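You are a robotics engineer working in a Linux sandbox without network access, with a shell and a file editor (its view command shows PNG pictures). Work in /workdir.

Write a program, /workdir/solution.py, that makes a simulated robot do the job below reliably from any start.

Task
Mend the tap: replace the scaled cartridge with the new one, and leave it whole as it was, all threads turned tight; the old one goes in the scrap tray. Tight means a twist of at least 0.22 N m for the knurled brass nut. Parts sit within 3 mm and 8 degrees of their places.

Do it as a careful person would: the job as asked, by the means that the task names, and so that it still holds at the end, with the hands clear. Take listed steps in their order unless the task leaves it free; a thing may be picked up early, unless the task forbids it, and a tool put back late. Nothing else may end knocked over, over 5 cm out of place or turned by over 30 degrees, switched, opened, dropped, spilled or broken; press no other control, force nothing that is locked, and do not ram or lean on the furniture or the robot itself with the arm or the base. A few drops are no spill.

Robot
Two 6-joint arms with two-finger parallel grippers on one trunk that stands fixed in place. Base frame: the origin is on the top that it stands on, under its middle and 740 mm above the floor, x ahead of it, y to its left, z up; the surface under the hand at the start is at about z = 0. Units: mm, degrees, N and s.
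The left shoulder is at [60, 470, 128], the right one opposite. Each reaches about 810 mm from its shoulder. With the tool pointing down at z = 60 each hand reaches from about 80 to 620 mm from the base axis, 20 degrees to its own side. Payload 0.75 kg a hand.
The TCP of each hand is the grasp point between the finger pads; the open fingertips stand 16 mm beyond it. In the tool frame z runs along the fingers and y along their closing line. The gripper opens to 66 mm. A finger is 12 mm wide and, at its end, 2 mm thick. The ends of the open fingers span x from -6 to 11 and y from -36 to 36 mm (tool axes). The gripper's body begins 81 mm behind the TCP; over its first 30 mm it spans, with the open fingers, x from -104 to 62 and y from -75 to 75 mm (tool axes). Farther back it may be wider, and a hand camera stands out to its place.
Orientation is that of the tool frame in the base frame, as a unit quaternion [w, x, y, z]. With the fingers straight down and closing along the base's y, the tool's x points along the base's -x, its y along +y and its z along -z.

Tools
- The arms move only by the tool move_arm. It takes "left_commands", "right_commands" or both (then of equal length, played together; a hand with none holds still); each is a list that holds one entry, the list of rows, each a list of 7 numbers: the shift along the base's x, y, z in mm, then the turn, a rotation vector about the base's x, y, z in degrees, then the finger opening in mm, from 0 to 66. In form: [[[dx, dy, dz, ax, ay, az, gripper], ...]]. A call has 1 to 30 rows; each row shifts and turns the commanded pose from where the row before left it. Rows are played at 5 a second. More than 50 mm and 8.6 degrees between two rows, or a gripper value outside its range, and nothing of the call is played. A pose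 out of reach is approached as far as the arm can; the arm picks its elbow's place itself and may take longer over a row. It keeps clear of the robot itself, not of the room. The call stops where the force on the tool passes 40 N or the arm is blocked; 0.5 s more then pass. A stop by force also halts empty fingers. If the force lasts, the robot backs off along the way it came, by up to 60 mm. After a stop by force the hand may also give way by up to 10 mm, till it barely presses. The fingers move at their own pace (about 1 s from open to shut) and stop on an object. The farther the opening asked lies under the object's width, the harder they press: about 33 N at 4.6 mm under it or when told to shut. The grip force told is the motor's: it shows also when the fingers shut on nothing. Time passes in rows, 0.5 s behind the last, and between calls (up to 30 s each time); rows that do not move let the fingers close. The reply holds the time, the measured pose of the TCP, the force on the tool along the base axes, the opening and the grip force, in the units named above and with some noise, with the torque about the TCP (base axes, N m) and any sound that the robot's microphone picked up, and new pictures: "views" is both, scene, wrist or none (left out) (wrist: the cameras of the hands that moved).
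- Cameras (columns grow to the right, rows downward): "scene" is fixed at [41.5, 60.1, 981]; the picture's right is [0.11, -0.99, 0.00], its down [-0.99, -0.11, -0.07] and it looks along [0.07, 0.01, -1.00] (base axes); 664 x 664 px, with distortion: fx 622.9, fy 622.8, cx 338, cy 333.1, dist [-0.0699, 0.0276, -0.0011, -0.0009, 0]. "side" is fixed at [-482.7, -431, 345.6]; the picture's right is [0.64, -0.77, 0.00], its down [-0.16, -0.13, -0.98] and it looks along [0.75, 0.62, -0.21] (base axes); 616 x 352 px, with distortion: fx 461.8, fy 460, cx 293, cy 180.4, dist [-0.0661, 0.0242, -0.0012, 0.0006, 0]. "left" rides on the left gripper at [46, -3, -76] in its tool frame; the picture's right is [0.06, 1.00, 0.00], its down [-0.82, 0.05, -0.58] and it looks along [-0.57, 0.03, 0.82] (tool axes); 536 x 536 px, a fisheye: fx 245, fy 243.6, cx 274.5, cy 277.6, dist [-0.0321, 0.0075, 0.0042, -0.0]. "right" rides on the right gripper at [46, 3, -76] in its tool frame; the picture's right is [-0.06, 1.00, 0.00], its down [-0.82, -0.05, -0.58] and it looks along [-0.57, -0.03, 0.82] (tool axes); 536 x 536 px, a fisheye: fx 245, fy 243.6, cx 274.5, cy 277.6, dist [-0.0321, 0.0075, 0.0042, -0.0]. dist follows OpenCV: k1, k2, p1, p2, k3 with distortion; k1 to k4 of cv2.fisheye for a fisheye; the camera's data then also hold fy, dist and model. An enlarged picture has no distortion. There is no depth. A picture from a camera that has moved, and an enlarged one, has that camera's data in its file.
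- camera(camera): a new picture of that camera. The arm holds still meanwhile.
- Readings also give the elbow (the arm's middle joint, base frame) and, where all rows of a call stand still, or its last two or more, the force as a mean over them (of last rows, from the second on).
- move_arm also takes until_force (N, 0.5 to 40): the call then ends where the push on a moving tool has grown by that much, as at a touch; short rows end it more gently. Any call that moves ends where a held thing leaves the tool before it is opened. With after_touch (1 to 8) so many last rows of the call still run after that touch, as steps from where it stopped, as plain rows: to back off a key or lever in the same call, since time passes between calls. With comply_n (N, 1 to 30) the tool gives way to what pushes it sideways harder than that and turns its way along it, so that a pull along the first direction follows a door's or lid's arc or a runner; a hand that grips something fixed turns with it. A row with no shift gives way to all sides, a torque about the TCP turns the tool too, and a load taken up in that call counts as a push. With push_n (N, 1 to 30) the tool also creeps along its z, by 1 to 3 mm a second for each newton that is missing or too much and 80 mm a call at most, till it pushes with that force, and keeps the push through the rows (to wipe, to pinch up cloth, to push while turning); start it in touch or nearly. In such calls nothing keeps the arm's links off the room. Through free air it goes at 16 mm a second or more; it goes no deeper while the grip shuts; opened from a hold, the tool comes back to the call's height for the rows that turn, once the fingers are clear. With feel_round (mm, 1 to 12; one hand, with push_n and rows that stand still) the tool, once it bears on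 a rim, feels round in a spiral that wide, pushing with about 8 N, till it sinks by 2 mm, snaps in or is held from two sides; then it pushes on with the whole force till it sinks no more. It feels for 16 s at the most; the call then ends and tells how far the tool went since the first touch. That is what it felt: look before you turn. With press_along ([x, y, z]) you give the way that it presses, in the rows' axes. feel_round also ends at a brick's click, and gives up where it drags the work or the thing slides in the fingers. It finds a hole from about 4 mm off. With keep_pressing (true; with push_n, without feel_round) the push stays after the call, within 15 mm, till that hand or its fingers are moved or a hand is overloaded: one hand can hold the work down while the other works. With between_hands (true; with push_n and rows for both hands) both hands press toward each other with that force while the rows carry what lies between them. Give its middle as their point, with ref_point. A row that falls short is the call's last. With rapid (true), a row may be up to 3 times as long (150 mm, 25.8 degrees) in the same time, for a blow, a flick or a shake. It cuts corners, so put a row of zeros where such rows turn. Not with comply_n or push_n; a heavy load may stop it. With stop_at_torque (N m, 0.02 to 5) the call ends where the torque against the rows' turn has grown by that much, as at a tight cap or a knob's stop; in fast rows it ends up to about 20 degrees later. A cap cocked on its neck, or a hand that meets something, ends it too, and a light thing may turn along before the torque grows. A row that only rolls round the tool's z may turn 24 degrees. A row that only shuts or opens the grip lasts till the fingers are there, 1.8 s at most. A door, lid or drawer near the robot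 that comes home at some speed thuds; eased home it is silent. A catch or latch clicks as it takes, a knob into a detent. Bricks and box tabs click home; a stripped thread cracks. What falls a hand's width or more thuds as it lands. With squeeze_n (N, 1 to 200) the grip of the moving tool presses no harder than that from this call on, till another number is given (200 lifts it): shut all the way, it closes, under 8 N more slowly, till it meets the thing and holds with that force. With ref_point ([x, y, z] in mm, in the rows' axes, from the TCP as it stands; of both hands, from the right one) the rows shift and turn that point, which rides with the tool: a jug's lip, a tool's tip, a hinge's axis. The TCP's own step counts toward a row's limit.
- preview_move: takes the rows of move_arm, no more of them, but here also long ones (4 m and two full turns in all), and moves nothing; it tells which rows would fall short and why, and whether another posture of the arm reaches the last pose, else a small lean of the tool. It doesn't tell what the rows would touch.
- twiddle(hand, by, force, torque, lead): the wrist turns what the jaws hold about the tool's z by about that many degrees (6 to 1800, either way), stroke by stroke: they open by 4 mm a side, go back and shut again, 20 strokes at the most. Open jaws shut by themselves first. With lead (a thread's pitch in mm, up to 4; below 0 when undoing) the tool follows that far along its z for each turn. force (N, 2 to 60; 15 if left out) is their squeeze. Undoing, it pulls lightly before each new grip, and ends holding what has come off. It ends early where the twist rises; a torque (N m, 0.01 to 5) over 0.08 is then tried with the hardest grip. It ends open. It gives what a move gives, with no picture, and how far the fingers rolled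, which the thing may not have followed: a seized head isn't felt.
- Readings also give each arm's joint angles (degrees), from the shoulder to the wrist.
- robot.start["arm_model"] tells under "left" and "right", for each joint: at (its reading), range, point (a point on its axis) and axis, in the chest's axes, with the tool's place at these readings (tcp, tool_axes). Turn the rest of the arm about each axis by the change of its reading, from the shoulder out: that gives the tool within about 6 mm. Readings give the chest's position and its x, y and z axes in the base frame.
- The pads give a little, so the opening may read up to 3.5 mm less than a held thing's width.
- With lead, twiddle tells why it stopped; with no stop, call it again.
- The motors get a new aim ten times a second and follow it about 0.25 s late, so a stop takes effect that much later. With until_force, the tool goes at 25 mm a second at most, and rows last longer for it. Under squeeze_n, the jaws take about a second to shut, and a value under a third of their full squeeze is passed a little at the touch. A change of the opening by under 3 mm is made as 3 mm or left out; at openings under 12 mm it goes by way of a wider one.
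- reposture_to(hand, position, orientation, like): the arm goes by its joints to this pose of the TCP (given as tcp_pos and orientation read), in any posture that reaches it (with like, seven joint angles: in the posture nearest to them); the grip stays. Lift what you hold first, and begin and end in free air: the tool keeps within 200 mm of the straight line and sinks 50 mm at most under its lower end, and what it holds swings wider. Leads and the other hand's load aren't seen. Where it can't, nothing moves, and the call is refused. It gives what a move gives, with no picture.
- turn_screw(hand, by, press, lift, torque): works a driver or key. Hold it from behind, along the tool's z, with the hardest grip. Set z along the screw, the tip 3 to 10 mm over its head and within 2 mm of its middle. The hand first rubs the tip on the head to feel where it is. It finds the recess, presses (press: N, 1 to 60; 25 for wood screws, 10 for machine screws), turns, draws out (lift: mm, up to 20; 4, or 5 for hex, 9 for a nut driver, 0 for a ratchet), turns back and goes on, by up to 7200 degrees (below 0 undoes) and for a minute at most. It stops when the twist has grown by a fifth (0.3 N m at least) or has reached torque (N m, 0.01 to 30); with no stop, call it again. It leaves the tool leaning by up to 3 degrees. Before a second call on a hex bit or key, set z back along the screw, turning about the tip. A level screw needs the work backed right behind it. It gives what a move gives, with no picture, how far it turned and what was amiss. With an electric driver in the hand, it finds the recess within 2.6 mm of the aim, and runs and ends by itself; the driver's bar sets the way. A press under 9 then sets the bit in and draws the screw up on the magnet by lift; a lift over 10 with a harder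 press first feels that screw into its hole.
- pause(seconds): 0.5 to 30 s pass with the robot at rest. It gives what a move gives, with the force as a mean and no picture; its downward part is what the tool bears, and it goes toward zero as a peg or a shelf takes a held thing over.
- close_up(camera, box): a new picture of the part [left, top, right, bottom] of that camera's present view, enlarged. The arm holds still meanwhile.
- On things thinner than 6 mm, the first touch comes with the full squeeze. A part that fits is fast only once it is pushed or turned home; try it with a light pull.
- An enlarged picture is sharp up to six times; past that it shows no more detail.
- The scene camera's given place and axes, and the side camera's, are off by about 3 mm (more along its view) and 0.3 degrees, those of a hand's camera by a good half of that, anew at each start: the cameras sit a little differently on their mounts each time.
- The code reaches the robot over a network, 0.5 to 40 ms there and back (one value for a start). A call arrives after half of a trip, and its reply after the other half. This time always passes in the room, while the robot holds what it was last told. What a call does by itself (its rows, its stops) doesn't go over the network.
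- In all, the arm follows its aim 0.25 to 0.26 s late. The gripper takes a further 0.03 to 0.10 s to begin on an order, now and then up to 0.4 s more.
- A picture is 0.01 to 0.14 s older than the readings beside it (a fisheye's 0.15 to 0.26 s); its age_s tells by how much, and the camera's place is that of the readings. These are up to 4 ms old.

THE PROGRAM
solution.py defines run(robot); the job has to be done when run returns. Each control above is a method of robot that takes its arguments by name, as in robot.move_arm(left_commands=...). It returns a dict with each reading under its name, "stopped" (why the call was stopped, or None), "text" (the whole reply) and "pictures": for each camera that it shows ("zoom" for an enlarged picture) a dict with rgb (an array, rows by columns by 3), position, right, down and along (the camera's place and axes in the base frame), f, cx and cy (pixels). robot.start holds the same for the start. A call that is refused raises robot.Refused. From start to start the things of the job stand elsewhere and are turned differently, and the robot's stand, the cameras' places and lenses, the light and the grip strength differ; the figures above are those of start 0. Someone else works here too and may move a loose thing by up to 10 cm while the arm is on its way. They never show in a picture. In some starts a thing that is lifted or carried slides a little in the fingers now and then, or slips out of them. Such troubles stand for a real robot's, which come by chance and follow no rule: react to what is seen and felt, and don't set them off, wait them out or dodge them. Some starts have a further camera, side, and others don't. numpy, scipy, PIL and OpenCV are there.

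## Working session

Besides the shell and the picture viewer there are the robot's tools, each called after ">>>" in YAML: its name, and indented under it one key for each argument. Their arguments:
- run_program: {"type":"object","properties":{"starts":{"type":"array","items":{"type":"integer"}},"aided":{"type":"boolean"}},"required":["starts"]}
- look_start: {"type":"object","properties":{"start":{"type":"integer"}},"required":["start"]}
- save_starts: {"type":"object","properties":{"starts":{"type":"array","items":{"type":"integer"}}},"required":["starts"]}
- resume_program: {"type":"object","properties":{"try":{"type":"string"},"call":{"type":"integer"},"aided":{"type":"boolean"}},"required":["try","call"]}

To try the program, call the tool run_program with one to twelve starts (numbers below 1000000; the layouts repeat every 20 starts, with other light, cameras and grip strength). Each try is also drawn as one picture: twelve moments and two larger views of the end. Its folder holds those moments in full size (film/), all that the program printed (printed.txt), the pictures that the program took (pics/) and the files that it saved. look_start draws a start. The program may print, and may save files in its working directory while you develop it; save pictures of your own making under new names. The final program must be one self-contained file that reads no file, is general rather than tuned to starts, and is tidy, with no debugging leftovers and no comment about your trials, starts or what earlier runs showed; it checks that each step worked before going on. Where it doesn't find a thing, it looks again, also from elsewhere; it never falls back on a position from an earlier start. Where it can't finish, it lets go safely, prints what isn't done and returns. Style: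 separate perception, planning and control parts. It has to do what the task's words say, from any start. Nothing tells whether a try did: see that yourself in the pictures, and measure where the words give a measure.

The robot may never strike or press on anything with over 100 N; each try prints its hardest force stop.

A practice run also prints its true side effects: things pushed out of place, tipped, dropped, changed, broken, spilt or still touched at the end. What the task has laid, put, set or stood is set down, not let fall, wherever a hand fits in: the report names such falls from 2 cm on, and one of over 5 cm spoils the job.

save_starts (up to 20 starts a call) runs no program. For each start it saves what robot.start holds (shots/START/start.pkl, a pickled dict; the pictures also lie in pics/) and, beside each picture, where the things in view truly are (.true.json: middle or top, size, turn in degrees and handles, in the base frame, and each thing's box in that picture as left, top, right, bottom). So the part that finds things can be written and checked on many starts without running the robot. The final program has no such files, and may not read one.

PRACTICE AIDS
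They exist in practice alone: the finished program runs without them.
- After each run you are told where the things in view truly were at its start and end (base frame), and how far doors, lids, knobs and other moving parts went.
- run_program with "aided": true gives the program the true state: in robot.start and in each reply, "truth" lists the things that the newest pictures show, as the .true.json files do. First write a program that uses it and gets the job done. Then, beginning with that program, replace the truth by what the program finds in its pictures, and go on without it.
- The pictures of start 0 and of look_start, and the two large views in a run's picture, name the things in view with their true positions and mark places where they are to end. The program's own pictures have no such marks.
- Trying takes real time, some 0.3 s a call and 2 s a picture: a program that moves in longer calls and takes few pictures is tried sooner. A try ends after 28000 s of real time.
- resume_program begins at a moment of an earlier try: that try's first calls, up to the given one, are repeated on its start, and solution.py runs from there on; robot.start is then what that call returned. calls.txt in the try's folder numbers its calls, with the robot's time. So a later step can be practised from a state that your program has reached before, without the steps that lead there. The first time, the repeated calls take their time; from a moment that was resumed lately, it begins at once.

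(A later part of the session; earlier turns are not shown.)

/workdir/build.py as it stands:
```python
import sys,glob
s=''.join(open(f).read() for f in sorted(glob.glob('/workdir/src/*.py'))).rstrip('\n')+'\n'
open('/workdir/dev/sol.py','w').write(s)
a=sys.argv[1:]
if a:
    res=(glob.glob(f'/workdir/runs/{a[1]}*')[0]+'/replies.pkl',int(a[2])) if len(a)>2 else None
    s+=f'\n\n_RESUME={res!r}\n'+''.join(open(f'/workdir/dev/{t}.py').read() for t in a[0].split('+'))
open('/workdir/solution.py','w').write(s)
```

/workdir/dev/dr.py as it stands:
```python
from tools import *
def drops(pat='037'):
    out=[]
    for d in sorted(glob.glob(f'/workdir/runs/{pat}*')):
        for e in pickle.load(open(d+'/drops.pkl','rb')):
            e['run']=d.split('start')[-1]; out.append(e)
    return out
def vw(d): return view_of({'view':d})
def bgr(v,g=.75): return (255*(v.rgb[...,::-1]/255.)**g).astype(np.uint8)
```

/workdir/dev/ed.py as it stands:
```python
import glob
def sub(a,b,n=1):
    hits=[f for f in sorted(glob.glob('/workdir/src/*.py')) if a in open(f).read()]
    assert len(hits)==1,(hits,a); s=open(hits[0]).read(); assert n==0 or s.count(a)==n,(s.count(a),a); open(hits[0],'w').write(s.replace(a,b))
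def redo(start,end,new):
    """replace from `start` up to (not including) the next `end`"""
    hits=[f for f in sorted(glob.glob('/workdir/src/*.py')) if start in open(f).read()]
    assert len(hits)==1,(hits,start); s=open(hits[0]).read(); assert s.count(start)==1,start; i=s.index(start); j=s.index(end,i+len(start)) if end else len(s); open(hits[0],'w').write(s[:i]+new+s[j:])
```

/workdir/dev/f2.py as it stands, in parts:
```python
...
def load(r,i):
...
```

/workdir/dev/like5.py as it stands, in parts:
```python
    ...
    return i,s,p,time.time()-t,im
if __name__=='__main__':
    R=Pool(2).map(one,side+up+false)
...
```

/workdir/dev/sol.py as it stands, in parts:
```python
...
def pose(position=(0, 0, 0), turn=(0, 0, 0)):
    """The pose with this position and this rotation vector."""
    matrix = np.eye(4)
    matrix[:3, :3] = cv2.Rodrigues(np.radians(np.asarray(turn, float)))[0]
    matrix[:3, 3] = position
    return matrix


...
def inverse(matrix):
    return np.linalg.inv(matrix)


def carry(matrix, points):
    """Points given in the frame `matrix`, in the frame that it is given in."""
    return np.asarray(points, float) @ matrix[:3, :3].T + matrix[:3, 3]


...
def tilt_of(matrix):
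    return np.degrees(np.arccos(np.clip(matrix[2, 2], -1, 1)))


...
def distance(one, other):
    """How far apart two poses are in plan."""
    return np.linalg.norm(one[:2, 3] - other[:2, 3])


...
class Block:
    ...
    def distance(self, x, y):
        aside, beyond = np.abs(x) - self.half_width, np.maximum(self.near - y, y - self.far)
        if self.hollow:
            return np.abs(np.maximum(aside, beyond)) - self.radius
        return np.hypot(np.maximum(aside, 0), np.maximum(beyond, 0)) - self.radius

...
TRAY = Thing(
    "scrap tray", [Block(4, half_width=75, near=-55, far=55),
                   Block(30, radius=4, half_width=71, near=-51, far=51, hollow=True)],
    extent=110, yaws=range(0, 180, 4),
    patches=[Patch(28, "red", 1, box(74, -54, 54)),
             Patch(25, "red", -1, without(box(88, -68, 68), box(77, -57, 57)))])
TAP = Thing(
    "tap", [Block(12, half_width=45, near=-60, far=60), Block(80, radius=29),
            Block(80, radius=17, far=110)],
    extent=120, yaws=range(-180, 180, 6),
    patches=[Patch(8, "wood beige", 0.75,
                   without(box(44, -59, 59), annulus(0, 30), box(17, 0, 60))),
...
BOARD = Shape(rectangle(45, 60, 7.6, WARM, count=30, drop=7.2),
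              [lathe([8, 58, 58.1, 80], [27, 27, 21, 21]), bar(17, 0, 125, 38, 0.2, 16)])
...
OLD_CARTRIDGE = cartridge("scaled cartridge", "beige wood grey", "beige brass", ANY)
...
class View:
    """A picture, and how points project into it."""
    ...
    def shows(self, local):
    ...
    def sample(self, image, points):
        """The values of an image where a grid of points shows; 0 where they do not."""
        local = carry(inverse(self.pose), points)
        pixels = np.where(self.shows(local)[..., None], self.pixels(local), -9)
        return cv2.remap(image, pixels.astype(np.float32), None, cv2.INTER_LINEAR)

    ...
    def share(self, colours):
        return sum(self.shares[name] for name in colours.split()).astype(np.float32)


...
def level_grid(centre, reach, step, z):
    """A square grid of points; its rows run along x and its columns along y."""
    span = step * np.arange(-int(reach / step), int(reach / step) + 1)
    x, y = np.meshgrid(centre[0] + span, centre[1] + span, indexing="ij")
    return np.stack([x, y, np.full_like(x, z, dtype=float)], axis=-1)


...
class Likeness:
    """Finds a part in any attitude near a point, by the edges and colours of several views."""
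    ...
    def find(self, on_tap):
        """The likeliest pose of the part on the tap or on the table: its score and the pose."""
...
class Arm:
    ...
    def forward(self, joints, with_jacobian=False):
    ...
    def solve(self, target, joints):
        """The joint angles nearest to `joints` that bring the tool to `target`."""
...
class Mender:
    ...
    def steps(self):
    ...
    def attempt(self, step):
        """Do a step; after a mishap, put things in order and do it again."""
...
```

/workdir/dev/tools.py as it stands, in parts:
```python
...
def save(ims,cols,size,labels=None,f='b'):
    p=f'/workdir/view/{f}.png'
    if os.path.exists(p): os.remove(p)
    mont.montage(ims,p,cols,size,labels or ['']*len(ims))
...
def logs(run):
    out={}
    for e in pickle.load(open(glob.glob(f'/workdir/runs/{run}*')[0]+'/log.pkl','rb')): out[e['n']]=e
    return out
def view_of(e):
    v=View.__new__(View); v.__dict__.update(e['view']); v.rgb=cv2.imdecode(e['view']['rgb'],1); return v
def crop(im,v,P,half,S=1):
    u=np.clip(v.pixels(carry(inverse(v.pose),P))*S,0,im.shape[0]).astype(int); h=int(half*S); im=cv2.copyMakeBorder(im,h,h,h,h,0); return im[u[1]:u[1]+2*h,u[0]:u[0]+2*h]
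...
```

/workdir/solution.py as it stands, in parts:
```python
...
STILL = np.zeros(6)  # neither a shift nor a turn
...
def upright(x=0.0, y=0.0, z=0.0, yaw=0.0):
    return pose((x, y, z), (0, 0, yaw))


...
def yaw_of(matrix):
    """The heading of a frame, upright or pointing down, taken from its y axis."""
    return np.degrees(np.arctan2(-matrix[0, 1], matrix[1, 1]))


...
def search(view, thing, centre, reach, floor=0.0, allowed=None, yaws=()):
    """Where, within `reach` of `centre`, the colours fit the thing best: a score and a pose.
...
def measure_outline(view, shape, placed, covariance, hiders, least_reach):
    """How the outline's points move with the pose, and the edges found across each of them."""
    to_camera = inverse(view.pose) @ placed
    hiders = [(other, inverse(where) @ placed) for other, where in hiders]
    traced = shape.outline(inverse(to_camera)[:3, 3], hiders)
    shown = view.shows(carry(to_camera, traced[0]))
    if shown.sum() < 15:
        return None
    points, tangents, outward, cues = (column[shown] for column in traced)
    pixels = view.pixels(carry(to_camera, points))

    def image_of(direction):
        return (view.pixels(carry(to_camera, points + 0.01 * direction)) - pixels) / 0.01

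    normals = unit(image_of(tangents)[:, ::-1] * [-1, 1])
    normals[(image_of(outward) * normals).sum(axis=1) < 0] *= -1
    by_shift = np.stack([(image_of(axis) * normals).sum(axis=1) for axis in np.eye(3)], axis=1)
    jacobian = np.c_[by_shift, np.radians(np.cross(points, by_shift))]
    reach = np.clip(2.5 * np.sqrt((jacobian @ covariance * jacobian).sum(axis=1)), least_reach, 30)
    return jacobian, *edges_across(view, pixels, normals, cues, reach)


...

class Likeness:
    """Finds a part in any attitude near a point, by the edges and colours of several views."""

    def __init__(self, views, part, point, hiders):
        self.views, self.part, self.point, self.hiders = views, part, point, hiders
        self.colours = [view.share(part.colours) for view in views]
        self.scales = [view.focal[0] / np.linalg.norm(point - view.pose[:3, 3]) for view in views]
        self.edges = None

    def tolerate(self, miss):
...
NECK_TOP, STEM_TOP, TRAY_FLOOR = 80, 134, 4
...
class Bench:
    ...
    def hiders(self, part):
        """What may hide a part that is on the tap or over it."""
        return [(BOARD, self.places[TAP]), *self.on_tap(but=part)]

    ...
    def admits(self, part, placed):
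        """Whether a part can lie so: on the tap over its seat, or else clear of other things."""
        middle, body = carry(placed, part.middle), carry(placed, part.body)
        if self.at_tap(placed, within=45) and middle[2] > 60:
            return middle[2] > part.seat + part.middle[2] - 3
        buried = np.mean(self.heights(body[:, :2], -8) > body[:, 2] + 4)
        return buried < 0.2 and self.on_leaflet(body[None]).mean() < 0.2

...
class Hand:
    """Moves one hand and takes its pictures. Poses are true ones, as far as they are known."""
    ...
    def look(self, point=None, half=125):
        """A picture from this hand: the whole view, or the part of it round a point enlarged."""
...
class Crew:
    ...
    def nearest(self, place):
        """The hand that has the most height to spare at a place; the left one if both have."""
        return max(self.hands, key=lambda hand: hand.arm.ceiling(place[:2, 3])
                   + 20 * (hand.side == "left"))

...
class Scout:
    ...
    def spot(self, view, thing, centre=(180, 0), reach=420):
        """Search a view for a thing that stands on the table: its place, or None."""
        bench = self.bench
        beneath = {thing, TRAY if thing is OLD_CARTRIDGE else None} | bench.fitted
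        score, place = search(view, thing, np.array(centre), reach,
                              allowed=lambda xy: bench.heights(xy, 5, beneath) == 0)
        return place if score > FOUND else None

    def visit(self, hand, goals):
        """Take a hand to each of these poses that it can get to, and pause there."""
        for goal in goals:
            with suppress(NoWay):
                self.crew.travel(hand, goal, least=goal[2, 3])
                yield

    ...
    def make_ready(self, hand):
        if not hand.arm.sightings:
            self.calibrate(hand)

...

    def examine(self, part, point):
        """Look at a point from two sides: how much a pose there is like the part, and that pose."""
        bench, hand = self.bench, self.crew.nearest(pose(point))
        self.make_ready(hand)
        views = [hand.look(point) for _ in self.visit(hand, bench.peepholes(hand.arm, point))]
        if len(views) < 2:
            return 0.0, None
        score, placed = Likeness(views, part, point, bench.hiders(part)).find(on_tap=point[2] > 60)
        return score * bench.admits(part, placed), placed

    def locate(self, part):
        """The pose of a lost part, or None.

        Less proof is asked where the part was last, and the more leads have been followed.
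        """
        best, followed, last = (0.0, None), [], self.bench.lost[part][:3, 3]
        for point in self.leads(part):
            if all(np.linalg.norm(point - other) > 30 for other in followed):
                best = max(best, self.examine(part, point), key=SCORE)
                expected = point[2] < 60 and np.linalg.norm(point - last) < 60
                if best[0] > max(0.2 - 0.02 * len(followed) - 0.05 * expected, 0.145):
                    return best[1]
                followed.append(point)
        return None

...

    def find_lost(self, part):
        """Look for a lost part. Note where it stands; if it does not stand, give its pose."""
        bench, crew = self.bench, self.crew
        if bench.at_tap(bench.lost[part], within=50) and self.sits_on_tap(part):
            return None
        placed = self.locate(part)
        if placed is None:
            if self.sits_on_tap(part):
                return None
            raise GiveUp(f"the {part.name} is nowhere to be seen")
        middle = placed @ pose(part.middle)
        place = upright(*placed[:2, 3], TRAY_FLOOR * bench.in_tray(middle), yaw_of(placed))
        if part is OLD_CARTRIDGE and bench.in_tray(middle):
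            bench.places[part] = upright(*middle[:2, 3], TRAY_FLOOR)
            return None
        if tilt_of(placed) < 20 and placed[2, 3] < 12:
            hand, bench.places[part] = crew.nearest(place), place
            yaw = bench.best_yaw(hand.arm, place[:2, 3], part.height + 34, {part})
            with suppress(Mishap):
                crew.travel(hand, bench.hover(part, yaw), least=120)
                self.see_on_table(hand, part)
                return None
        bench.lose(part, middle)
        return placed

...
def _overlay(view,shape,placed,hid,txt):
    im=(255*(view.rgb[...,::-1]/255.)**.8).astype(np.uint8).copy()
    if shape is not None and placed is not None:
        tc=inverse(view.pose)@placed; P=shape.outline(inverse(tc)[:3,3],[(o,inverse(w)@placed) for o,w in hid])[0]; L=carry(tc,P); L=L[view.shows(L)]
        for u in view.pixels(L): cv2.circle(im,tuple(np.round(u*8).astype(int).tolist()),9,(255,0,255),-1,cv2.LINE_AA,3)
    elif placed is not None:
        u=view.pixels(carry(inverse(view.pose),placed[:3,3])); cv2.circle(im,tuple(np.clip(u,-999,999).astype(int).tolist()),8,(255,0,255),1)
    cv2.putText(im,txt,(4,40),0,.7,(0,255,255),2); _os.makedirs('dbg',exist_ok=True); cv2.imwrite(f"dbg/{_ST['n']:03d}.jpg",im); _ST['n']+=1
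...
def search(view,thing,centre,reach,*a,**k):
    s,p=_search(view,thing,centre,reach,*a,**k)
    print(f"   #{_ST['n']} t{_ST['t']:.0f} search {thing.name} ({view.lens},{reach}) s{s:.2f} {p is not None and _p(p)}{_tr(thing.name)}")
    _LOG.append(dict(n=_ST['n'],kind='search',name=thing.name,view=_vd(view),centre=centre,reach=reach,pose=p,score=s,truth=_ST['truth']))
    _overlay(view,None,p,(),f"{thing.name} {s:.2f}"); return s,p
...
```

```bash
cd /workdir; python build.py; md5sum solution.py; cat dev/tools.py | head -70; cat runs/076_start268/pics/190_zoom.json; echo; ls runs/076_start273/pics | sed -n 60,110p | grep png | tr '\n' ' '; grep -n "likeness scaled" runs/*/log.txt | cut -c1-220 | tail -60
```

```text
3307419969f828c2436731b15239edd6  solution.py
import sys,os,pickle,glob,json; sys.path.insert(0,'/workdir'); sys.path.insert(0,'/workdir/dev')
from sol import *
import sol,mont
np.set_printoptions(precision=2,suppress=True,linewidth=190)
def overlay(view,items,S=1,gamma=.75):
    im=(255*(view.rgb[...,::-1]/255.)**gamma).astype(np.uint8); im=cv2.resize(im,None,fx=S,fy=S,interpolation=cv2.INTER_CUBIC)
    for k,it in enumerate(items):
        shape,placed=it[:2]; hid=it[2] if len(it)>2 else ()
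        tc=inverse(view.pose)@placed; P=shape.outline(inverse(tc)[:3,3],[(o,inverse(w)@placed) for o,w in hid])[0]; L=carry(tc,P); L=L[view.shows(L)]
        for u in view.pixels(L): cv2.circle(im,tuple(np.round(((u+.5)*S-.5)*8).astype(int).tolist()),8,[(255,0,255),(0,255,255),(255,255,0)][k%3],-1,cv2.LINE_AA,3)
    return im
def save(ims,cols,size,labels=None,f='b'):
    p=f'/workdir/view/{f}.png'
    if os.path.exists(p): os.remove(p)
    mont.montage(ims,p,cols,size,labels or ['']*len(ims))
def rtool(r,s):
    M=pose(r[s+'_tcp_pos']); M[:3,:3]=Rotation.from_quat(np.roll(r[s+'_orientation'],-1)).as_matrix(); return M
def gfit(build,p0,sig,rounds=((12,(6,4,3,2)),(6,(3,2,1.5)),(3,(1.5,1,1)),(3,(1,.7,.7))),init=None):
    """build(p) -> [(view, shape, placed, hiders)]"""
    p0=np.array(p0,float); p=p0.copy() if init is None else init.copy(); info=np.diag(1/np.array(sig,float)**2)
    for reach,widths in rounds:
        items=build(p); var=[build(p+1e-3*e) for e in np.eye(len(p))]; rows=[]; own=[]
        for i,(v,sh,pl,hid) in enumerate(items):
            tc=inverse(v.pose)@pl; eye=inverse(tc)[:3,3]
            P,Tn,O,cue=Shape(sh.edges).outline(eye); V=sh.outline(eye,[(o,inverse(w)@pl) for o,w in hid])[0]
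            g=np.repeat(np.arange(len(sh.edges)),[len(e.trace(eye)[0]) for e in sh.edges])
            vis=set(map(tuple,V)); ok=np.array([tuple(x) in vis for x in P])&v.shows(carry(tc,P))
            if ok.sum()<3: continue
            f=lambda X:v.pixels(carry(tc,X[ok])); uv=f(P); n=(f(P+.01*Tn)-uv)[:,::-1]*[-1,1]; n/=np.linalg.norm(n,axis=1)[:,None]+1e-12
            n[((f(P+.01*O)-uv)*n).sum(1)<0]*=-1; A=np.zeros((len(uv),len(p)))
            for k,it in enumerate(var):
                v2,s2,p2,_=it[i]
                if np.array_equal(p2,pl) and s2.edges==sh.edges: continue
                t2=inverse(v.pose)@p2; P2=np.concatenate([e.trace(eye)[0] for e in s2.edges]); A[:,k]=((v.pixels(carry(t2,P2[ok]))-uv)*n).sum(1)/1e-3
            rows.append((A,*edges_across(v,uv,n,cue[ok],np.full(len(uv),float(reach))),g[ok],np.full(len(uv),i)))
        A,pos,st,g,vi=[np.concatenate(x) for x in zip(*rows)]; x=np.zeros(len(p))
        for sg in np.repeat(widths,2):
            l=st*np.exp(-.5*((pos-(A@x)[:,None])/sg)**2); w=l/(l.sum(-1,keepdims=True)+.15)/max(sg,1)**2
            H=A.T@(A*w.sum(1)[:,None])+info; x=np.linalg.solve(H,A.T@(w*pos).sum(1)-info@(p-p0))
        p+=x
    s=l.max(1)
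    print('edge support',np.array([s[g==k].mean() if (g==k).any() else -1 for k in range(g.max()+1)])); print('view support',np.array([s[vi==k].mean() for k in np.unique(vi)]))
    return p,np.sqrt(np.diag(np.linalg.inv(H)))
def logs(run):
    out={}
    for e in pickle.load(open(glob.glob(f'/workdir/runs/{run}*')[0]+'/log.pkl','rb')): out[e['n']]=e
    return out
def view_of(e):
    v=View.__new__(View); v.__dict__.update(e['view']); v.rgb=cv2.imdecode(e['view']['rgb'],1); return v
def crop(im,v,P,half,S=1):
    u=np.clip(v.pixels(carry(inverse(v.pose),P))*S,0,im.shape[0]).astype(int); h=int(half*S); im=cv2.copyMakeBorder(im,h,h,h,h,0); return im[u[1]:u[1]+2*h,u[0]:u[0]+2*h]
SHAPES={p.name:p.shape for p in vars(sol).values() if isinstance(p,Part)}; SHAPES['BOARD']=BOARD
PARTS={p.name:p for p in vars(sol).values() if isinstance(p,Thing)}
def hiders_of(e): return [(SHAPES[n],p) for n,p in e['hiders']]
def truth_of(e,name=None):
    name=name or e['name']; key={'new cartridge':'cartridge','scaled cartridge':'scaled','dome cover':'dome'}.get(name,name)
    for t in e['truth'] or []:
        if 'centre' in t and (t['name']==key if key=='cartridge' else key in t['name']): return t
def refit(entries,shape,p0,sig,half=110,cols=4,zsig=.5,mid=15):
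    V=[]
    for e in entries:
        v=view_of(e); t=truth_of(e); g=e['pose'].copy(); hand=e['by']=='see_load'; hid=hiders_of(e)
        if not hand: g=levelled(g)
        g[2,3]=t['foot_top_z'][0]+(.3 if hand else 0)
        cov=spread(1.5,1.5,1,1.5,1.5,1.5) if hand else spread(1.5,1.5,zsig,.3,.3,1.5)
        m=match(v,shape(p0),g,cov,hid); V.append((v,g,cov,hid,m.pose))
    n=len(p0); init=np.r_[p0,np.concatenate([six(inverse(x[1])@x[4]) for x in V])]
    build=lambda p:[(v,shape(p),g@from_six(p[n+6*k:n+6*k+6]),hid) for k,(v,g,c,hid,_) in enumerate(V)]
    p,sd=gfit(build,np.r_[p0,np.zeros(6*len(V))],np.r_[sig,np.concatenate([np.sqrt(np.diag(v[2])) for v in V])],((8,(5,4,3,2)),(5,(3,2,1.5)),(3,(1.5,1,1)),(3,(1,.7,.7))),init)
    print(p[:n],sd[:n]); print(p[n:].reshape(-1,6))
{"position": [243.6, -162.2, 234.0], "right": [-0.8278, 0.5608, 0.0171], "down": [0.4587, 0.659, 0.5962], "along": [0.3231, 0.5013, -0.8027], "f": 298.7, "cx": 263.4, "cy": 493.7, "age_s": 0.213}
154_zoom.png 155_scene.png 157_zoom.png 167_scene.png 169_zoom.png 177_zoom.png 182_zoom.png 183_right.png 184_zoom.png 186_zoom.png 188_zoom.png 206_scene.png 208_zoom.png 210_zoom.png 213_zoom.png 214_scene.png 216_zoom.png 226_right.png 227_zoom.png 235_zoom.png 239_zoom.png 241_zoom.png 252_zoom.png 267_zoom.png 270_zoom.png 280_zoom.png runs/042_start46/log.txt:191:   #69 t1106 !! likeness scaled cartridge at [324. 208.  20.] s0.05 mid[322.8 184.   42.2] t162 true [121.0, 99.0] z48.0 y-178.0 t0
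runs/042_start46/log.txt:192:   #70 t1128 !! likeness scaled cartridge at [119.6  97.4 100. ] s0.11 mid[118.9  97.4  82.7] t0 true [121.0, 99.0] z48.0 y-178.0 t0
runs/042_start46/log.txt:201:   #72 t1206 !! likeness scaled cartridge at [ 36. 152.  20.] s0.11 mid[ 39.  146.8  35.5] t0 true [40.0, 145.0] z0.0 y-178.0 t0
runs/053_start26/log.txt:135:   #59 t257 !! likeness scaled cartridge at [281.5 -15.2  20. ] s0.19 mid[280.2 -23.4  31. ] t0
runs/053_start26/log.txt:150:   #65 t335 !! likeness scaled cartridge at [286.7 -85.7  20. ] s0.25 mid[ 281.5 -102.2   28.9] t1
runs/057_start156/log.txt:161:   #67 t473 !! likeness scaled cartridge at [145.2 -66.7  20. ] s0.21 mid[144.7 -67.2  39.7] t0
runs/058_start155/log.txt:138:   #60 t297 !! likeness scaled cartridge at [310.4  -2.7  20. ] s0.25 mid[306.1  -3.2  37. ] t1
runs/062_start21/log.txt:198:   #92 t711 !! likeness scaled cartridge at [253.5 142.1  20. ] s-0.09 mid[228.7 142.6  45.5] t164
runs/062_start21/log.txt:199:   #93 t737 !! likeness scaled cartridge at [111.6   1.6 100. ] s0.12 mid[112.3   3.6  92.4] t3
runs/062_start21/log.txt:200:   #94 t770 !! likeness scaled cartridge at [ 97.5 -65.9  20. ] s0.01 mid[113.7 -23.9  63.3] t148
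runs/062_start21/log.txt:201:   #95 t801 !! likeness scaled cartridge at [257.5 234.1  20. ] s-0.05 mid[260.5 253.3  13.5] t150
runs/062_start21/log.txt:202:   #96 t841 !! likeness scaled cartridge at [-58.5 -65.9  20. ] s-0.01 mid[-55.5 -13.4  57.3] t12
runs/062_start21/log.txt:203:   #97 t869 !! likeness scaled cartridge at [-222.5  -49.9   20. ] s-0.12 mid[-198.3  -14.9   50.2] t168
runs/062_start21/log.txt:204:   #98 t925 !! likeness scaled cartridge at [-106.5  -41.9   20. ] s-0.12 mid[-77.3 -12.4  34. ] t148
runs/062_start21/log.txt:205:   #99 t959 !! likeness scaled cartridge at [77.5 94.1 20. ] s0.01 mid[84.7 52.8  3.6] t108
runs/062_start21/log.txt:206:   #100 t999 !! likeness scaled cartridge at [ 417.5 -189.9   20. ] s-0.06 mid[ 424.2 -171.7   57.6] t158
runs/062_start21/log.txt:207:   #101 t1036 !! likeness scaled cartridge at [-54.5  62.1  20. ] s-0.01 mid[-40.5  17.6  49. ] t138
runs/062_start21/log.txt:208:   #102 t1070 !! likeness scaled cartridge at [   5.5 -293.9   20. ] s-0.11 mid[  36.7 -302.2   49.5] t172
runs/062_start21/log.txt:209:   #103 t1112 !! likeness scaled cartridge at [-106.5   42.1   20. ] s-0.11 mid[-75.5  29.1  53.5] t153
runs/062_start21/log.txt:210:   #104 t1143 !! likeness scaled cartridge at [ 161.5 -233.9   20. ] s-0.10 mid[ 128.2 -270.9   32.7] t178
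runs/062_start21/log.txt:211:   #105 t1179 !! likeness scaled cartridge at [109.5 150.1  20. ] s-0.07 mid[132.2 116.8   9.3] t71
runs/064_start21/log.txt:198:   #92 t741 !! likeness scaled cartridge at [253.5 138.1  20. ] s-0.08 mid[227.7 145.1  28.5] t169
runs/064_start21/log.txt:199:   #93 t770 !! likeness scaled cartridge at [111.6   1.6 100. ] s0.14 mid[112.3   4.3  93.4] t3
runs/064_start21/log.txt:200:   #94 t804 !! likeness scaled cartridge at [ 97.5 -65.9  20. ] s0.02 mid[114.5 -23.4  60.9] t147
runs/064_start21/log.txt:201:   #95 t836 !! likeness scaled cartridge at [257.5 234.1  20. ] s-0.05 mid[261.2 254.1  14.1] t152
runs/064_start21/log.txt:202:   #96 t875 !! likeness scaled cartridge at [-58.5 -65.9  20. ] s0.00 mid[-54.5 -34.9  59.5] t147
runs/064_start21/log.txt:203:   #97 t899 !! likeness scaled cartridge at [-222.5  -49.9   20. ] s-0.11 mid[-201.5  -12.7   31.2] t170
runs/064_start21/log.txt:204:   #98 t957 !! likeness scaled cartridge at [-106.5  -41.9   20. ] s-0.08 mid[-55.8 -17.9  45. ] t151
runs/064_start21/log.txt:205:   #99 t989 !! likeness scaled cartridge at [77.5 94.1 20. ] s0.02 mid[84.7 55.6 13.2] t89
runs/064_start21/log.txt:206:   #100 t1030 !! likeness scaled cartridge at [ 417.5 -189.9   20. ] s-0.05 mid[ 418.5 -161.9   59.9] t152
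runs/064_start21/log.txt:207:   #101 t1067 !! likeness scaled cartridge at [-54.5  62.1  20. ] s-0.04 mid[-49.   55.3  48.2] t159
runs/064_start21/log.txt:208:   #102 t1104 !! likeness scaled cartridge at [   5.5 -293.9   20. ] s-0.10 mid[  45.2 -304.2   33.7] t172
runs/064_start21/log.txt:209:   #103 t1149 !! likeness scaled cartridge at [-106.5   42.1   20. ] s-0.11 mid[-76.5  19.8  54.4] t150
runs/064_start21/log.txt:210:   #104 t1179 !! likeness scaled cartridge at [ 165.5 -233.9   20. ] s-0.09 mid[ 129.  -269.7   35.2] t178
runs/064_start21/log.txt:211:   #105 t1214 !! likeness scaled cartridge at [109.5 150.1  20. ] s0.04 mid[151.  217.1  45.8] t158
runs/069_start8/log.txt:167:   #89 t295 !! likeness scaled cartridge at [ 275.3 -142.6   20. ] s0.07 mid[ 267.8 -157.6   20. ] t89
runs/069_start8/log.txt:168:   #90 t326 !! likeness scaled cartridge at [347.3 257.4  20. ] s0.00 mid[360.5 223.9  16. ] t161
runs/069_start8/log.txt:169:   #91 t350 !! likeness scaled cartridge at [279.6 100.9 100. ] s0.04 mid[256.9 106.4  82.7] t65
runs/069_start8/log.txt:170:   #92 t376 !! likeness scaled cartridge at [ 75.3 213.4  20. ] s0.10 mid[ 82.  197.1  53.9] t167
runs/069_start8/log.txt:171:   #93 t412 !! likeness scaled cartridge at [263.3 -46.6  20. ] s-0.10 mid[226.5 -78.9  29.7] t155
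runs/069_start8/log.txt:172:   #94 t463 !! likeness scaled cartridge at [-72.7 -54.6  20. ] s0.00 mid[-70.5 -28.9  54.5] t155
runs/069_start8/log.txt:173:   #95 t510 !! likeness scaled cartridge at [-40.7 -66.6  20. ] s-0.03 mid[-47.7 -32.9  28.1] t145
runs/069_start8/log.txt:174:   #96 t555 !! likeness scaled cartridge at [431.3  93.4  20. ] s-0.08 mid[423.8 126.1  55.6] t178
runs/069_start8/log.txt:175:   #97 t597 !! likeness scaled cartridge at [283.3 257.4  20. ] s-0.11 mid[281.3 234.1  45.5] t163
```

```bash
cd /workdir/dev; cat > tr1.py <<'E'
from dr import *
from PIL import Image
import re,time
from multiprocessing import Pool
cv2.setNumThreads(1)
def calib(start):
    """right/left arm calibration and table colours by replaying the rerun up to the scrap step"""
    rec=pickle.load(open(f'/workdir/runs/077_start{start}/replies.pkl','rb'))
    un=lambda r:{**r,'pictures':{k:{**p,'rgb':cv2.imdecode(p['rgb'],1)} for k,p in r['pictures'].items()}}
    class R:
        Refused=Exception
        def __init__(s): s.start=un(rec[0][1]); s.i=0
        def __getattr__(s,n):
            def f(**k):
                s.i+=1; assert rec[s.i][0]==n,(s.i,n); return un(rec[s.i][1])
            return f
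    m=Mender(R())
    for name,step in list(m.steps())[:6]: m.attempt(step)
    h=m.crew.hands[1]
    return dict(arm=h.arm,colour=h.table_colour,tray=m.bench.places[TRAY],joints=h.joints,hiders=[(BOARD,m.bench.places[TAP])],scol=m.bench.scene.table_colour)
def one(start):
    c=calib(start); out=[]
    names={268:['190','192','214','216'],273:['208','210']}[start]
    for n in names:
        d=f'/workdir/runs/076_start{start}/pics/{n}_zoom'; p=json.load(open(d+'.json')); p['rgb']=np.array(Image.open(d+'.png').convert('RGB'))
        v=View(p); a=c['arm']; j=a.solve(v.pose@inverse(a.given_mount),c['joints']); v.pose=a.forward(j+a.offsets)@a.mount; v.table_colour=c['colour']
        out.append(dict(rgb=cv2.imencode('.png',v.rgb)[1],**{k:x for k,x in v.__dict__.items() if k!='rgb'}))
    return [dict(run=f'076_{start}',views=out[i:i+2],tray=c['tray']) for i in range(0,len(out),2)]
if __name__=='__main__':
    E=sum(Pool(2).map(one,[268,273]),[]); pickle.dump(E,open('/tmp/tray0.pkl','wb'))
    for e in E:
        V=[vw(v) for v in e['views']]
        s,p=Likeness(V,OLD_CARTRIDGE,np.r_[e['tray'][:2,3],20],[]).find(False); print(e['run'],round(s,3),p[:3,3],tilt_of(p),e['tray'][:3,3])
E
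time python tr1.py
```

```text
076_268 0.156 [ 263.83 -132.28    7.47] 1.3854682342998021 [ 264.33 -135.67    0.  ]
076_268 0.118 [ 264.76 -133.02    8.99] 2.3865936796899105 [ 264.33 -135.67    0.  ]
076_273 -0.117 [ 303.96 -139.75   81.8 ] 153.90821740091812 [ 293.67 -106.33    0.  ]
real	0m52.174s
user	1m4.332s
sys	0m1.402s
```

```bash
cd /workdir/dev; cat > tr2.py <<'E'
from dr import *
from multiprocessing import Pool
cv2.setNumThreads(1)
COL=sys.argv[1]
def cover(views,tray):
    grid=carry(tray,level_grid((0,0),80,2,22))
    inside=(np.abs(level_grid((0,0),80,2,22)[...,:2])<(68,48)).all(-1)
    maps=[v.sample(v.share(COL),grid)*inside for v in views]
    b=cv2.GaussianBlur(np.min(maps,axis=0).astype(np.float32),(0,0),4)
    return b.max(),grid[np.unravel_index(b.argmax(),b.shape)],maps
def scan(d):
    try: L=pickle.load(open(d+'/log.pkl','rb'))
    except Exception: return []
    out=[]; tray=None; tag=os.path.basename(d); seen_old=False
    for e in L:
        if e['kind']=='search' and e['name']=='scrap tray' and e['score']>.45:
            tray=e['pose']; v=view_of(e)
            if v.lens!='fisheye': out.append((tag,e['n'],'scene',round(float(cover([v],tray)[0]),2)))
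        if e['kind']=='likeness' and tray is not None and np.linalg.norm(e['point'][:2]-tray[:2,3])<70:
            out.append((tag,e['n'],'LIKE '+e['name'],round(float(cover([vw(v) for v in e['views']],tray)[0]),2),round(float(e['score']),2)))
        if e['kind']=='search' and e['name']=='scaled cartridge' and tray is not None and e['pose'] is not None and distance(e['pose'],tray)<40:
            out.append((tag,e['n'],'stand',round(float(cover([view_of(e)],tray)[0]),2)))
    return out
if __name__=='__main__':
    ims=[]
    for e in pickle.load(open('/tmp/tray0.pkl','rb')):
        V=[vw(v) for v in e['views']]; s,p,maps=cover(V,e['tray']); print(e['run'],s,p)
        for v,m in zip(V,maps): ims+=[bgr(v),cv2.cvtColor(np.uint8(255*np.clip(m,0,1)),cv2.COLOR_GRAY2BGR)]
    save(ims,4,300)
    R=sum(Pool(2).map(scan,sorted(glob.glob('/workdir/runs/069*')+glob.glob('/workdir/runs/070*')+glob.glob('/workdir/runs/072*')+glob.glob('/workdir/runs/053_start26'))),[])
    for r in R:
        if r[2].startswith('LIKE'): print(r)
    print('stand',[r[3] for r in R if r[2]=='stand'])
    import itertools
    for k,g in itertools.groupby([r for r in R if r[2]=='scene'],key=lambda r:r[0]): print(k,[r[3] for r in g])
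E
time python tr2.py "beige wood brass grey"
```

```text
076_268 0.92659605 [ 263.99 -133.7    22.  ]
076_268 0.94082457 [ 264.33 -135.67   22.  ]
076_273 3.9698125e-07 [333.84 -49.04  22.  ]
('069_start8', 89, 'LIKE scaled cartridge', 0.97, 0.07)
stand [0.97, 0.97, 0.97, 0.97, 0.97, 0.97, 0.97, 0.97, 0.97, 0.97, 0.97, 0.97, 0.97, 0.97, 0.97, 0.97, 0.97, 0.98, 0.97, 0.97, 0.97, 0.97, 0.97, 0.97, 0.97, 0.98, 0.97, 0.98, 0.97, 0.97, 0.97, 0.97]
053_start26 [0.0, 0.0, 0.0, 0.0, 0.0, 0.0, 0.0, 0.0, 0.0, 0.0, 0.95, 0.95]
069_start0 [0.0, 0.97, 0.98, 0.0, 0.97, 0.0]
069_start1 [0.0, 0.0, 0.0, 0.0, 0.0, 0.0]
069_start10 [0.0, 0.0, 0.0, 0.0, 0.0, 0.0, 0.0]
069_start2 [0.0, 0.0, 0.0, 0.0, 0.0, 0.0, 0.0, 0.98, 0.98]
069_start3 [0.02, 0.0, 0.01, 0.01, 0.02, 0.01, 0.02, 0.96]
069_start6 [0.0, 0.0, 0.0, 0.0, 0.0, 0.0, 0.0]
069_start7 [0.0, 0.0, 0.0, 0.0, 0.0, 0.0]
069_start8 [0.0, 0.0, 0.0, 0.0, 0.0, 0.0, 0.0]
070_start216 [0.0, 0.0, 0.0, 0.0, 0.0, 0.0, 0.0, 0.95]
070_start217 [0.91, 0.9, 0.91, 0.9, 0.91, 0.91, 0.91]
070_start218 [0.0, 0.0, 0.0, 0.0, 0.0, 0.0, 0.0]
070_start219 [0.0, 0.0, 0.0, 0.0, 0.0, 0.0, 0.0, 0.96]
070_start220 [0.0, 0.99, 0.99, 0.22, 0.99, 0.0, 0.97]
070_start221 [0.0, 0.0, 0.0, 0.0, 0.0, 0.0]
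070_start222 [0.0, 0.0, 0.0, 0.0, 0.0, 0.0, 0.0, 0.97]
070_start223 [0.0, 0.0, 0.0, 0.0, 0.0, 0.0, 0.0]
070_start224 [0.0, 0.0, 0.0, 0.0, 0.0, 0.0, 0.0, 0.97]
070_start225 [0.0, 0.0, 0.0, 0.0, 0.0, 0.0, 0.0]
070_start226 [0.0, 0.0, 0.0, 0.0, 0.0, 0.0, 0.0]
070_start227 [0.0, 0.0, 0.0, 0.0, 0.0, 0.0]
072_start228 [0.0, 0.0, 0.0, 0.0, 0.0, 0.0, 0.0, 0.96]
072_start229 [0.0, 0.99, 0.16, 0.19, 0.37, 0.0, 0.99]
072_start230 [0.0, 0.0, 0.0, 0.0, 0.0, 0.0, 0.0]
072_start231 [0.0, 0.81, 0.94, 0.0, 0.96, 0.0, 0.9, 0.97, 0.97, 0.97, 0.97, 0.97, 0.97, 0.97, 0.97, 0.97, 0.97, 0.97]
072_start232 [0.0, 0.0, 0.0, 0.0, 0.0, 0.0, 0.0]
072_start233 [0.0, 0.05, 0.0, 0.0, 0.0, 0.0, 0.0]
072_start234 [0.0, 0.36, 0.36, 0.72, 0.0, 0.0]
072_start235 [0.0, 0.99, 0.04, 0.15, 0.38, 0.0, 0.99]
072_start236 [0.0, 0.0, 0.0, 0.0, 0.0, 0.0, 0.0, 0.96]
072_start237 [0.0, 0.0, 0.0, 0.0, 0.0, 0.0, 0.0]
072_start238 [0.0, 0.0, 0.0, 0.0, 0.0, 0.0, 0.0]
072_start239 [0.0, 0.0, 0.0, 0.0, 0.0, 0.0, 0.0]
real	0m30.679s
user	0m47.367s
sys	0m8.630s
```

View /workdir/view/b.png

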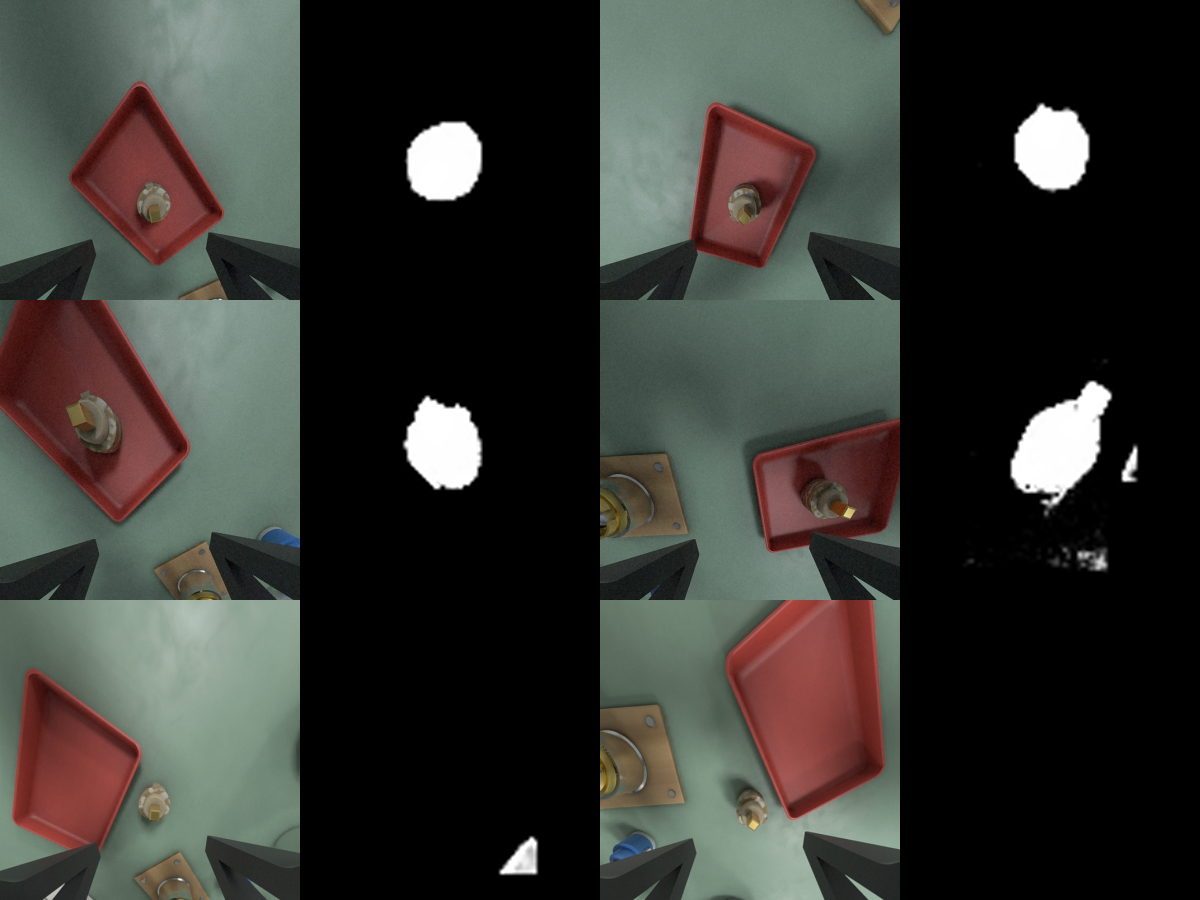

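```bash
cd /workdir/dev; cat > tr3.py <<'E'
from dr import *
from multiprocessing import Pool
cv2.setNumThreads(1)
COLS=["beige wood brass grey","beige wood brass","wood brass"]
def cover(views,tray,col):
    g=level_grid((0,0),80,2,22); grid=carry(tray,g); inside=(np.abs(g[...,:2])<(68,48)).all(-1)
    return round(float(cv2.GaussianBlur(np.min([v.sample(v.share(col),grid)*inside for v in views],axis=0).astype(np.float32),(0,0),4).max()),2)
def scan(d):
    try: L=pickle.load(open(d+'/log.pkl','rb'))
    except Exception: return []
    out=[]; tray=None; tag=os.path.basename(d); full=False; last=None
    for e in L:
        if 'view' not in e: continue
        if e['kind']=='search' and e['name']=='scrap tray' and e['score']>.45 and tray is None:
            tray=e['pose']; v=view_of(e); out.append((tag,'scene',[cover([v],tray,c) for c in COLS],crop(bgr(v),v,tray[:3,3],70))); continue
        if e['kind']=='search' and e['name']=='scrap tray' and e['score']>.45: tray=e['pose']
        if tray is None: continue
        if e['kind']=='search' and e['name']=='scaled cartridge' and e['pose'] is not None and distance(e['pose'],tray)<40:
            v=view_of(e); out.append((tag,'full',[cover([v],tray,c) for c in COLS],None)); break
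        if e['kind']=='match' and e['name']=='tap':
            v=view_of(e)
            if v.shows(carry(inverse(v.pose),tray[:3,3])): out.append((tag,'empty',[cover([v],tray,c) for c in COLS],crop(bgr(v),v,tray[:3,3],130)))
    return out
if __name__=='__main__':
    for e in pickle.load(open('/tmp/tray0.pkl','rb')): print(e['run'],[cover([vw(v) for v in e['views']],e['tray'],c) for c in COLS])
    e=logs('069_start8')[89]; tray=[x for x in logs('069_start8').values() if x['name']=='scrap tray' and x['n']<89 and x['score']>.45][-1]['pose']; print('lying',[cover([vw(v) for v in e['views']],tray,c) for c in COLS])
    R=sum(Pool(2).map(scan,sorted(glob.glob('/workdir/runs/070*')+glob.glob('/workdir/runs/072*')+glob.glob('/workdir/runs/074*'))),[])
    for k in('scene','empty','full'):
        A=np.array([r[2] for r in R if r[1]==k]); print(k,len(A)); print(np.sort(A,axis=0)[-8:].T if k!='full' else np.sort(A,axis=0)[:8].T)
    B=sorted([r for r in R if r[1]!='full'],key=lambda r:-r[2][1])[:8]; save([r[3] for r in B],4,300,[f'{r[0][-3:]} {r[1]} {r[2]}' for r in B])
E
time python tr3.py
```

```text
076_268 [0.93, 0.86, 0.18]
076_268 [0.94, 0.87, 0.23]
076_273 [0.0, 0.0, 0.0]
lying [0.97, 0.88, 0.36]
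scene 36
[[0.   0.   0.   0.   0.   0.   0.11 0.91]
 [0.   0.   0.   0.   0.   0.   0.08 0.33]
 [0.   0.   0.   0.   0.   0.   0.03 0.17]]
empty 161
[[0.97 0.97 0.97 0.97 0.97 0.97 0.98 0.98]
 [0.6  0.6  0.64 0.64 0.73 0.73 0.73 0.73]
 [0.6  0.6  0.64 0.64 0.73 0.73 0.73 0.73]]
full 36
[[0.97 0.97 0.97 0.97 0.97 0.97 0.97 0.97]
 [0.94 0.94 0.94 0.94 0.94 0.94 0.94 0.94]
 [0.59 0.59 0.59 0.6  0.61 0.61 0.61 0.61]]
real	0m18.119s
user	0m28.774s
sys	0m3.504s
```

View /workdir/view/b.png

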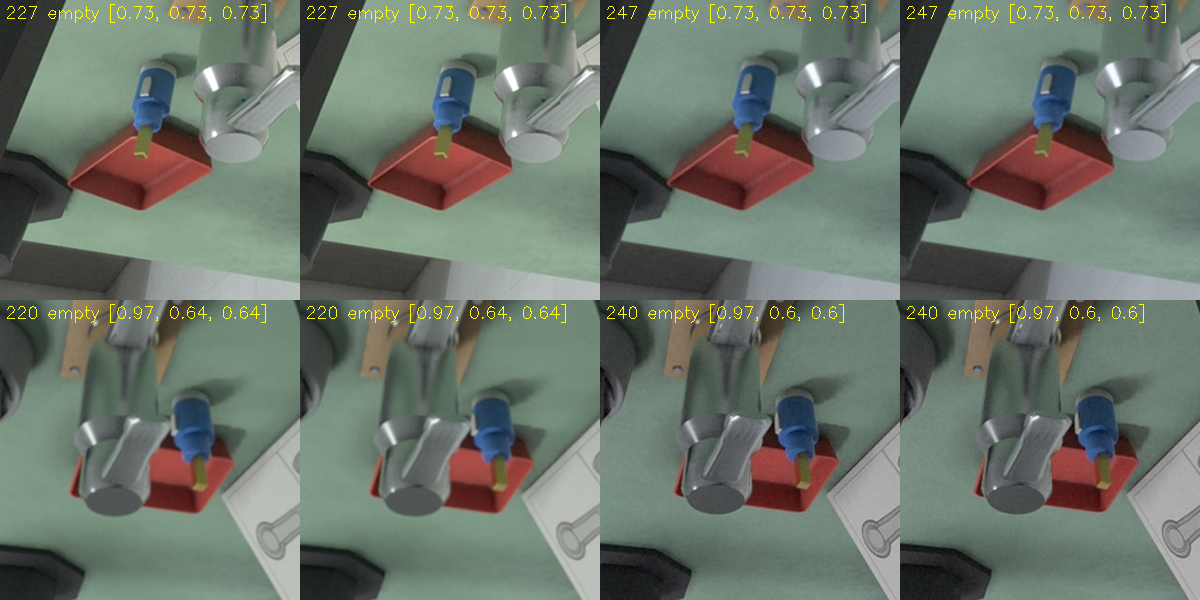

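```bash
cd /workdir/dev; cat > e.py <<'E'
from ed import *
sub('''class Likeness:
''','''def common_blot(views, colours, grid):
    """The point of a fine grid round which all the views show these colours, or None."""
    shown = np.min([view.sample(view.share(colours), grid) for view in views], axis=0)
    cover = cv2.GaussianBlur(shown, (0, 0), 4, borderType=cv2.BORDER_CONSTANT)
    return grid[np.unravel_index(cover.argmax(), cover.shape)] if cover.max() > 0.65 else None


class Likeness:
''')
redo('''    def examine(self, part, point):''','''    def locate(self, part):''','''    def peep(self, point):
        """Two views of a point from different sides, or None if a hand does not get there."""
        hand = self.crew.nearest(pose(point))
        self.make_ready(hand)
        peepholes = self.bench.peepholes(hand.arm, point)
        views = [hand.look(point) for _ in self.visit(hand, peepholes)]
        return views if len(views) == 2 else None

    def examine(self, part, point):
        """Look at a point: how much a pose there is like the part, and that pose."""
        bench, views = self.bench, self.peep(point)
        if not views:
            return 0.0, None
        score, placed = Likeness(views, part, point, bench.hiders(part)).find(on_tap=point[2] > 60)
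        return score * bench.admits(part, placed), placed

''')
sub('''    def find_lost(self, part):
''','''    def lies_in_tray(self, part):
        """Take a hand over the tray and tell whether the scaled cartridge lies in it."""
        places, level = self.bench.places, TRAY_FLOOR + part.radius
        views = self.peep(carry(places[TRAY], [0, 0, level]))
        tray = views and self.spot(views[0], TRAY, places[TRAY][:2, 3], 130)
        if tray is None:
            return False
        inside = carry(tray, level_grid((0, 0), 68, 2, level)[:, 10:-10])
        point = common_blot(views, "beige wood brass", inside)
        if point is not None:
            places[TRAY], places[part] = tray, upright(*point[:2], TRAY_FLOOR)
        return point is not None

    def find_lost(self, part):
''')
sub('''            return None
        placed = self.locate(part)
''','''            return None
        if part is OLD_CARTRIDGE and self.lies_in_tray(part):
            return None
        placed = self.locate(part)
''')
E
python e.py
cat > drop3.py <<'E'

# forced drop of the scaled cartridge near the tray (practice only)
_M={}
_send=Hand.send
def _dropping_send(self,steps,**options):
    part=self.load
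    if part is not OLD_CARTRIDGE or self.width>0 or options or 'r' not in _M: return _send(self,steps,**options)
    tray=_M['m'].bench.places[TRAY]
    path=self.pose[:3,3]+np.cumsum(np.array(steps)[:,:3],axis=0)
    far=np.flatnonzero(np.linalg.norm(path[:,:2]-tray[:2,3],axis=1)<_M['r'])
    if not len(far): return _send(self,steps,**options)
    k=int(far[0]); r=_M.pop('r')
    rows=[[*map(float,s),0.0 if i<k else 22.] for i,s in enumerate([*steps[:k+1],STILL,STILL])]
    self.robot.move_arm(**{f"{self.side}_commands":[rows]})
    _send(self,[STILL]*3); print(f"    c{_ST['calls']} !! forced drop r{r:.0f}")
    return f'forced {r:.0f}'
Hand.send=_dropping_send
_steps=Mender.steps
def _few(self):
    rng=np.random.default_rng(int(self.scout.robot.start['pictures']['scene']['rgb'].astype(int).sum())); _M['m']=self; _M['r']=rng.uniform(10,80)
    return list(_steps(self))[:6]
Mender.steps=_few
_blot=common_blot
def common_blot(views,colours,grid):
    p=_blot(views,colours,grid); shown=np.min([v.sample(v.share(colours),grid) for v in views],axis=0)
    print(f"  blot {p} {cv2.GaussianBlur(shown,(0,0),4,borderType=0).max():.2f}"); _overlay(views[1],None,None if p is None else pose(p),(),'blot'); return p
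ATTEMPTS=4
E
cd ..; python build.py; cat > dev/tr4.py <<'E'
from dr import *
for e in pickle.load(open('/tmp/tray0.pkl','rb')):
    V=[vw(v) for v in e['views']]
    for v in V:
        s,t=search(v,TRAY,e['tray'][:2,3],130); g=carry(t,level_grid((0,0),68,2,TRAY_FLOOR+OLD_CARTRIDGE.radius)[:,10:-10])
        print(e['run'],round(s,2),t[:2,3],round(yaw_of(t)),e['tray'][:2,3],round(yaw_of(e['tray'])),g.shape,np.abs(carry(inverse(t),g)).max((0,1)),common_blot(V,"beige wood brass",g))
E
cd dev; python tr4.py; cd ..; python -m pyflakes solution.py; awk 'length>100' solution.py; python build.py dbg+drop3
```

```text
076_268 0.89 [ 264.33 -135.67] 100 [ 264.33 -135.67] 100 (69, 49, 3) [68. 48. 22.] [ 265.96 -133.35   22.  ]
076_268 0.87 [ 260.67 -135.67] 100 [ 264.33 -135.67] 100 (69, 49, 3) [68. 48. 22.] [ 266.23 -132.66   22.  ]
076_268 0.86 [ 264.33 -135.67] 96 [ 264.33 -135.67] 100 (69, 49, 3) [68. 48. 22.] [ 266.32 -135.46   22.  ]
076_268 0.83 [ 264.33 -135.67] 100 [ 264.33 -135.67] 100 (69, 49, 3) [68. 48. 22.] [ 266.3  -135.32   22.  ]
076_273 0.95 [ 293.67 -110.  ] 24 [ 293.67 -106.33] 24 (69, 49, 3) [68. 48. 22.] None
076_273 0.99 [ 297.33 -110.  ] 24 [ 293.67 -106.33] 24 (69, 49, 3) [68. 48. 22.] None
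python3.13: No module named pyflakes
```

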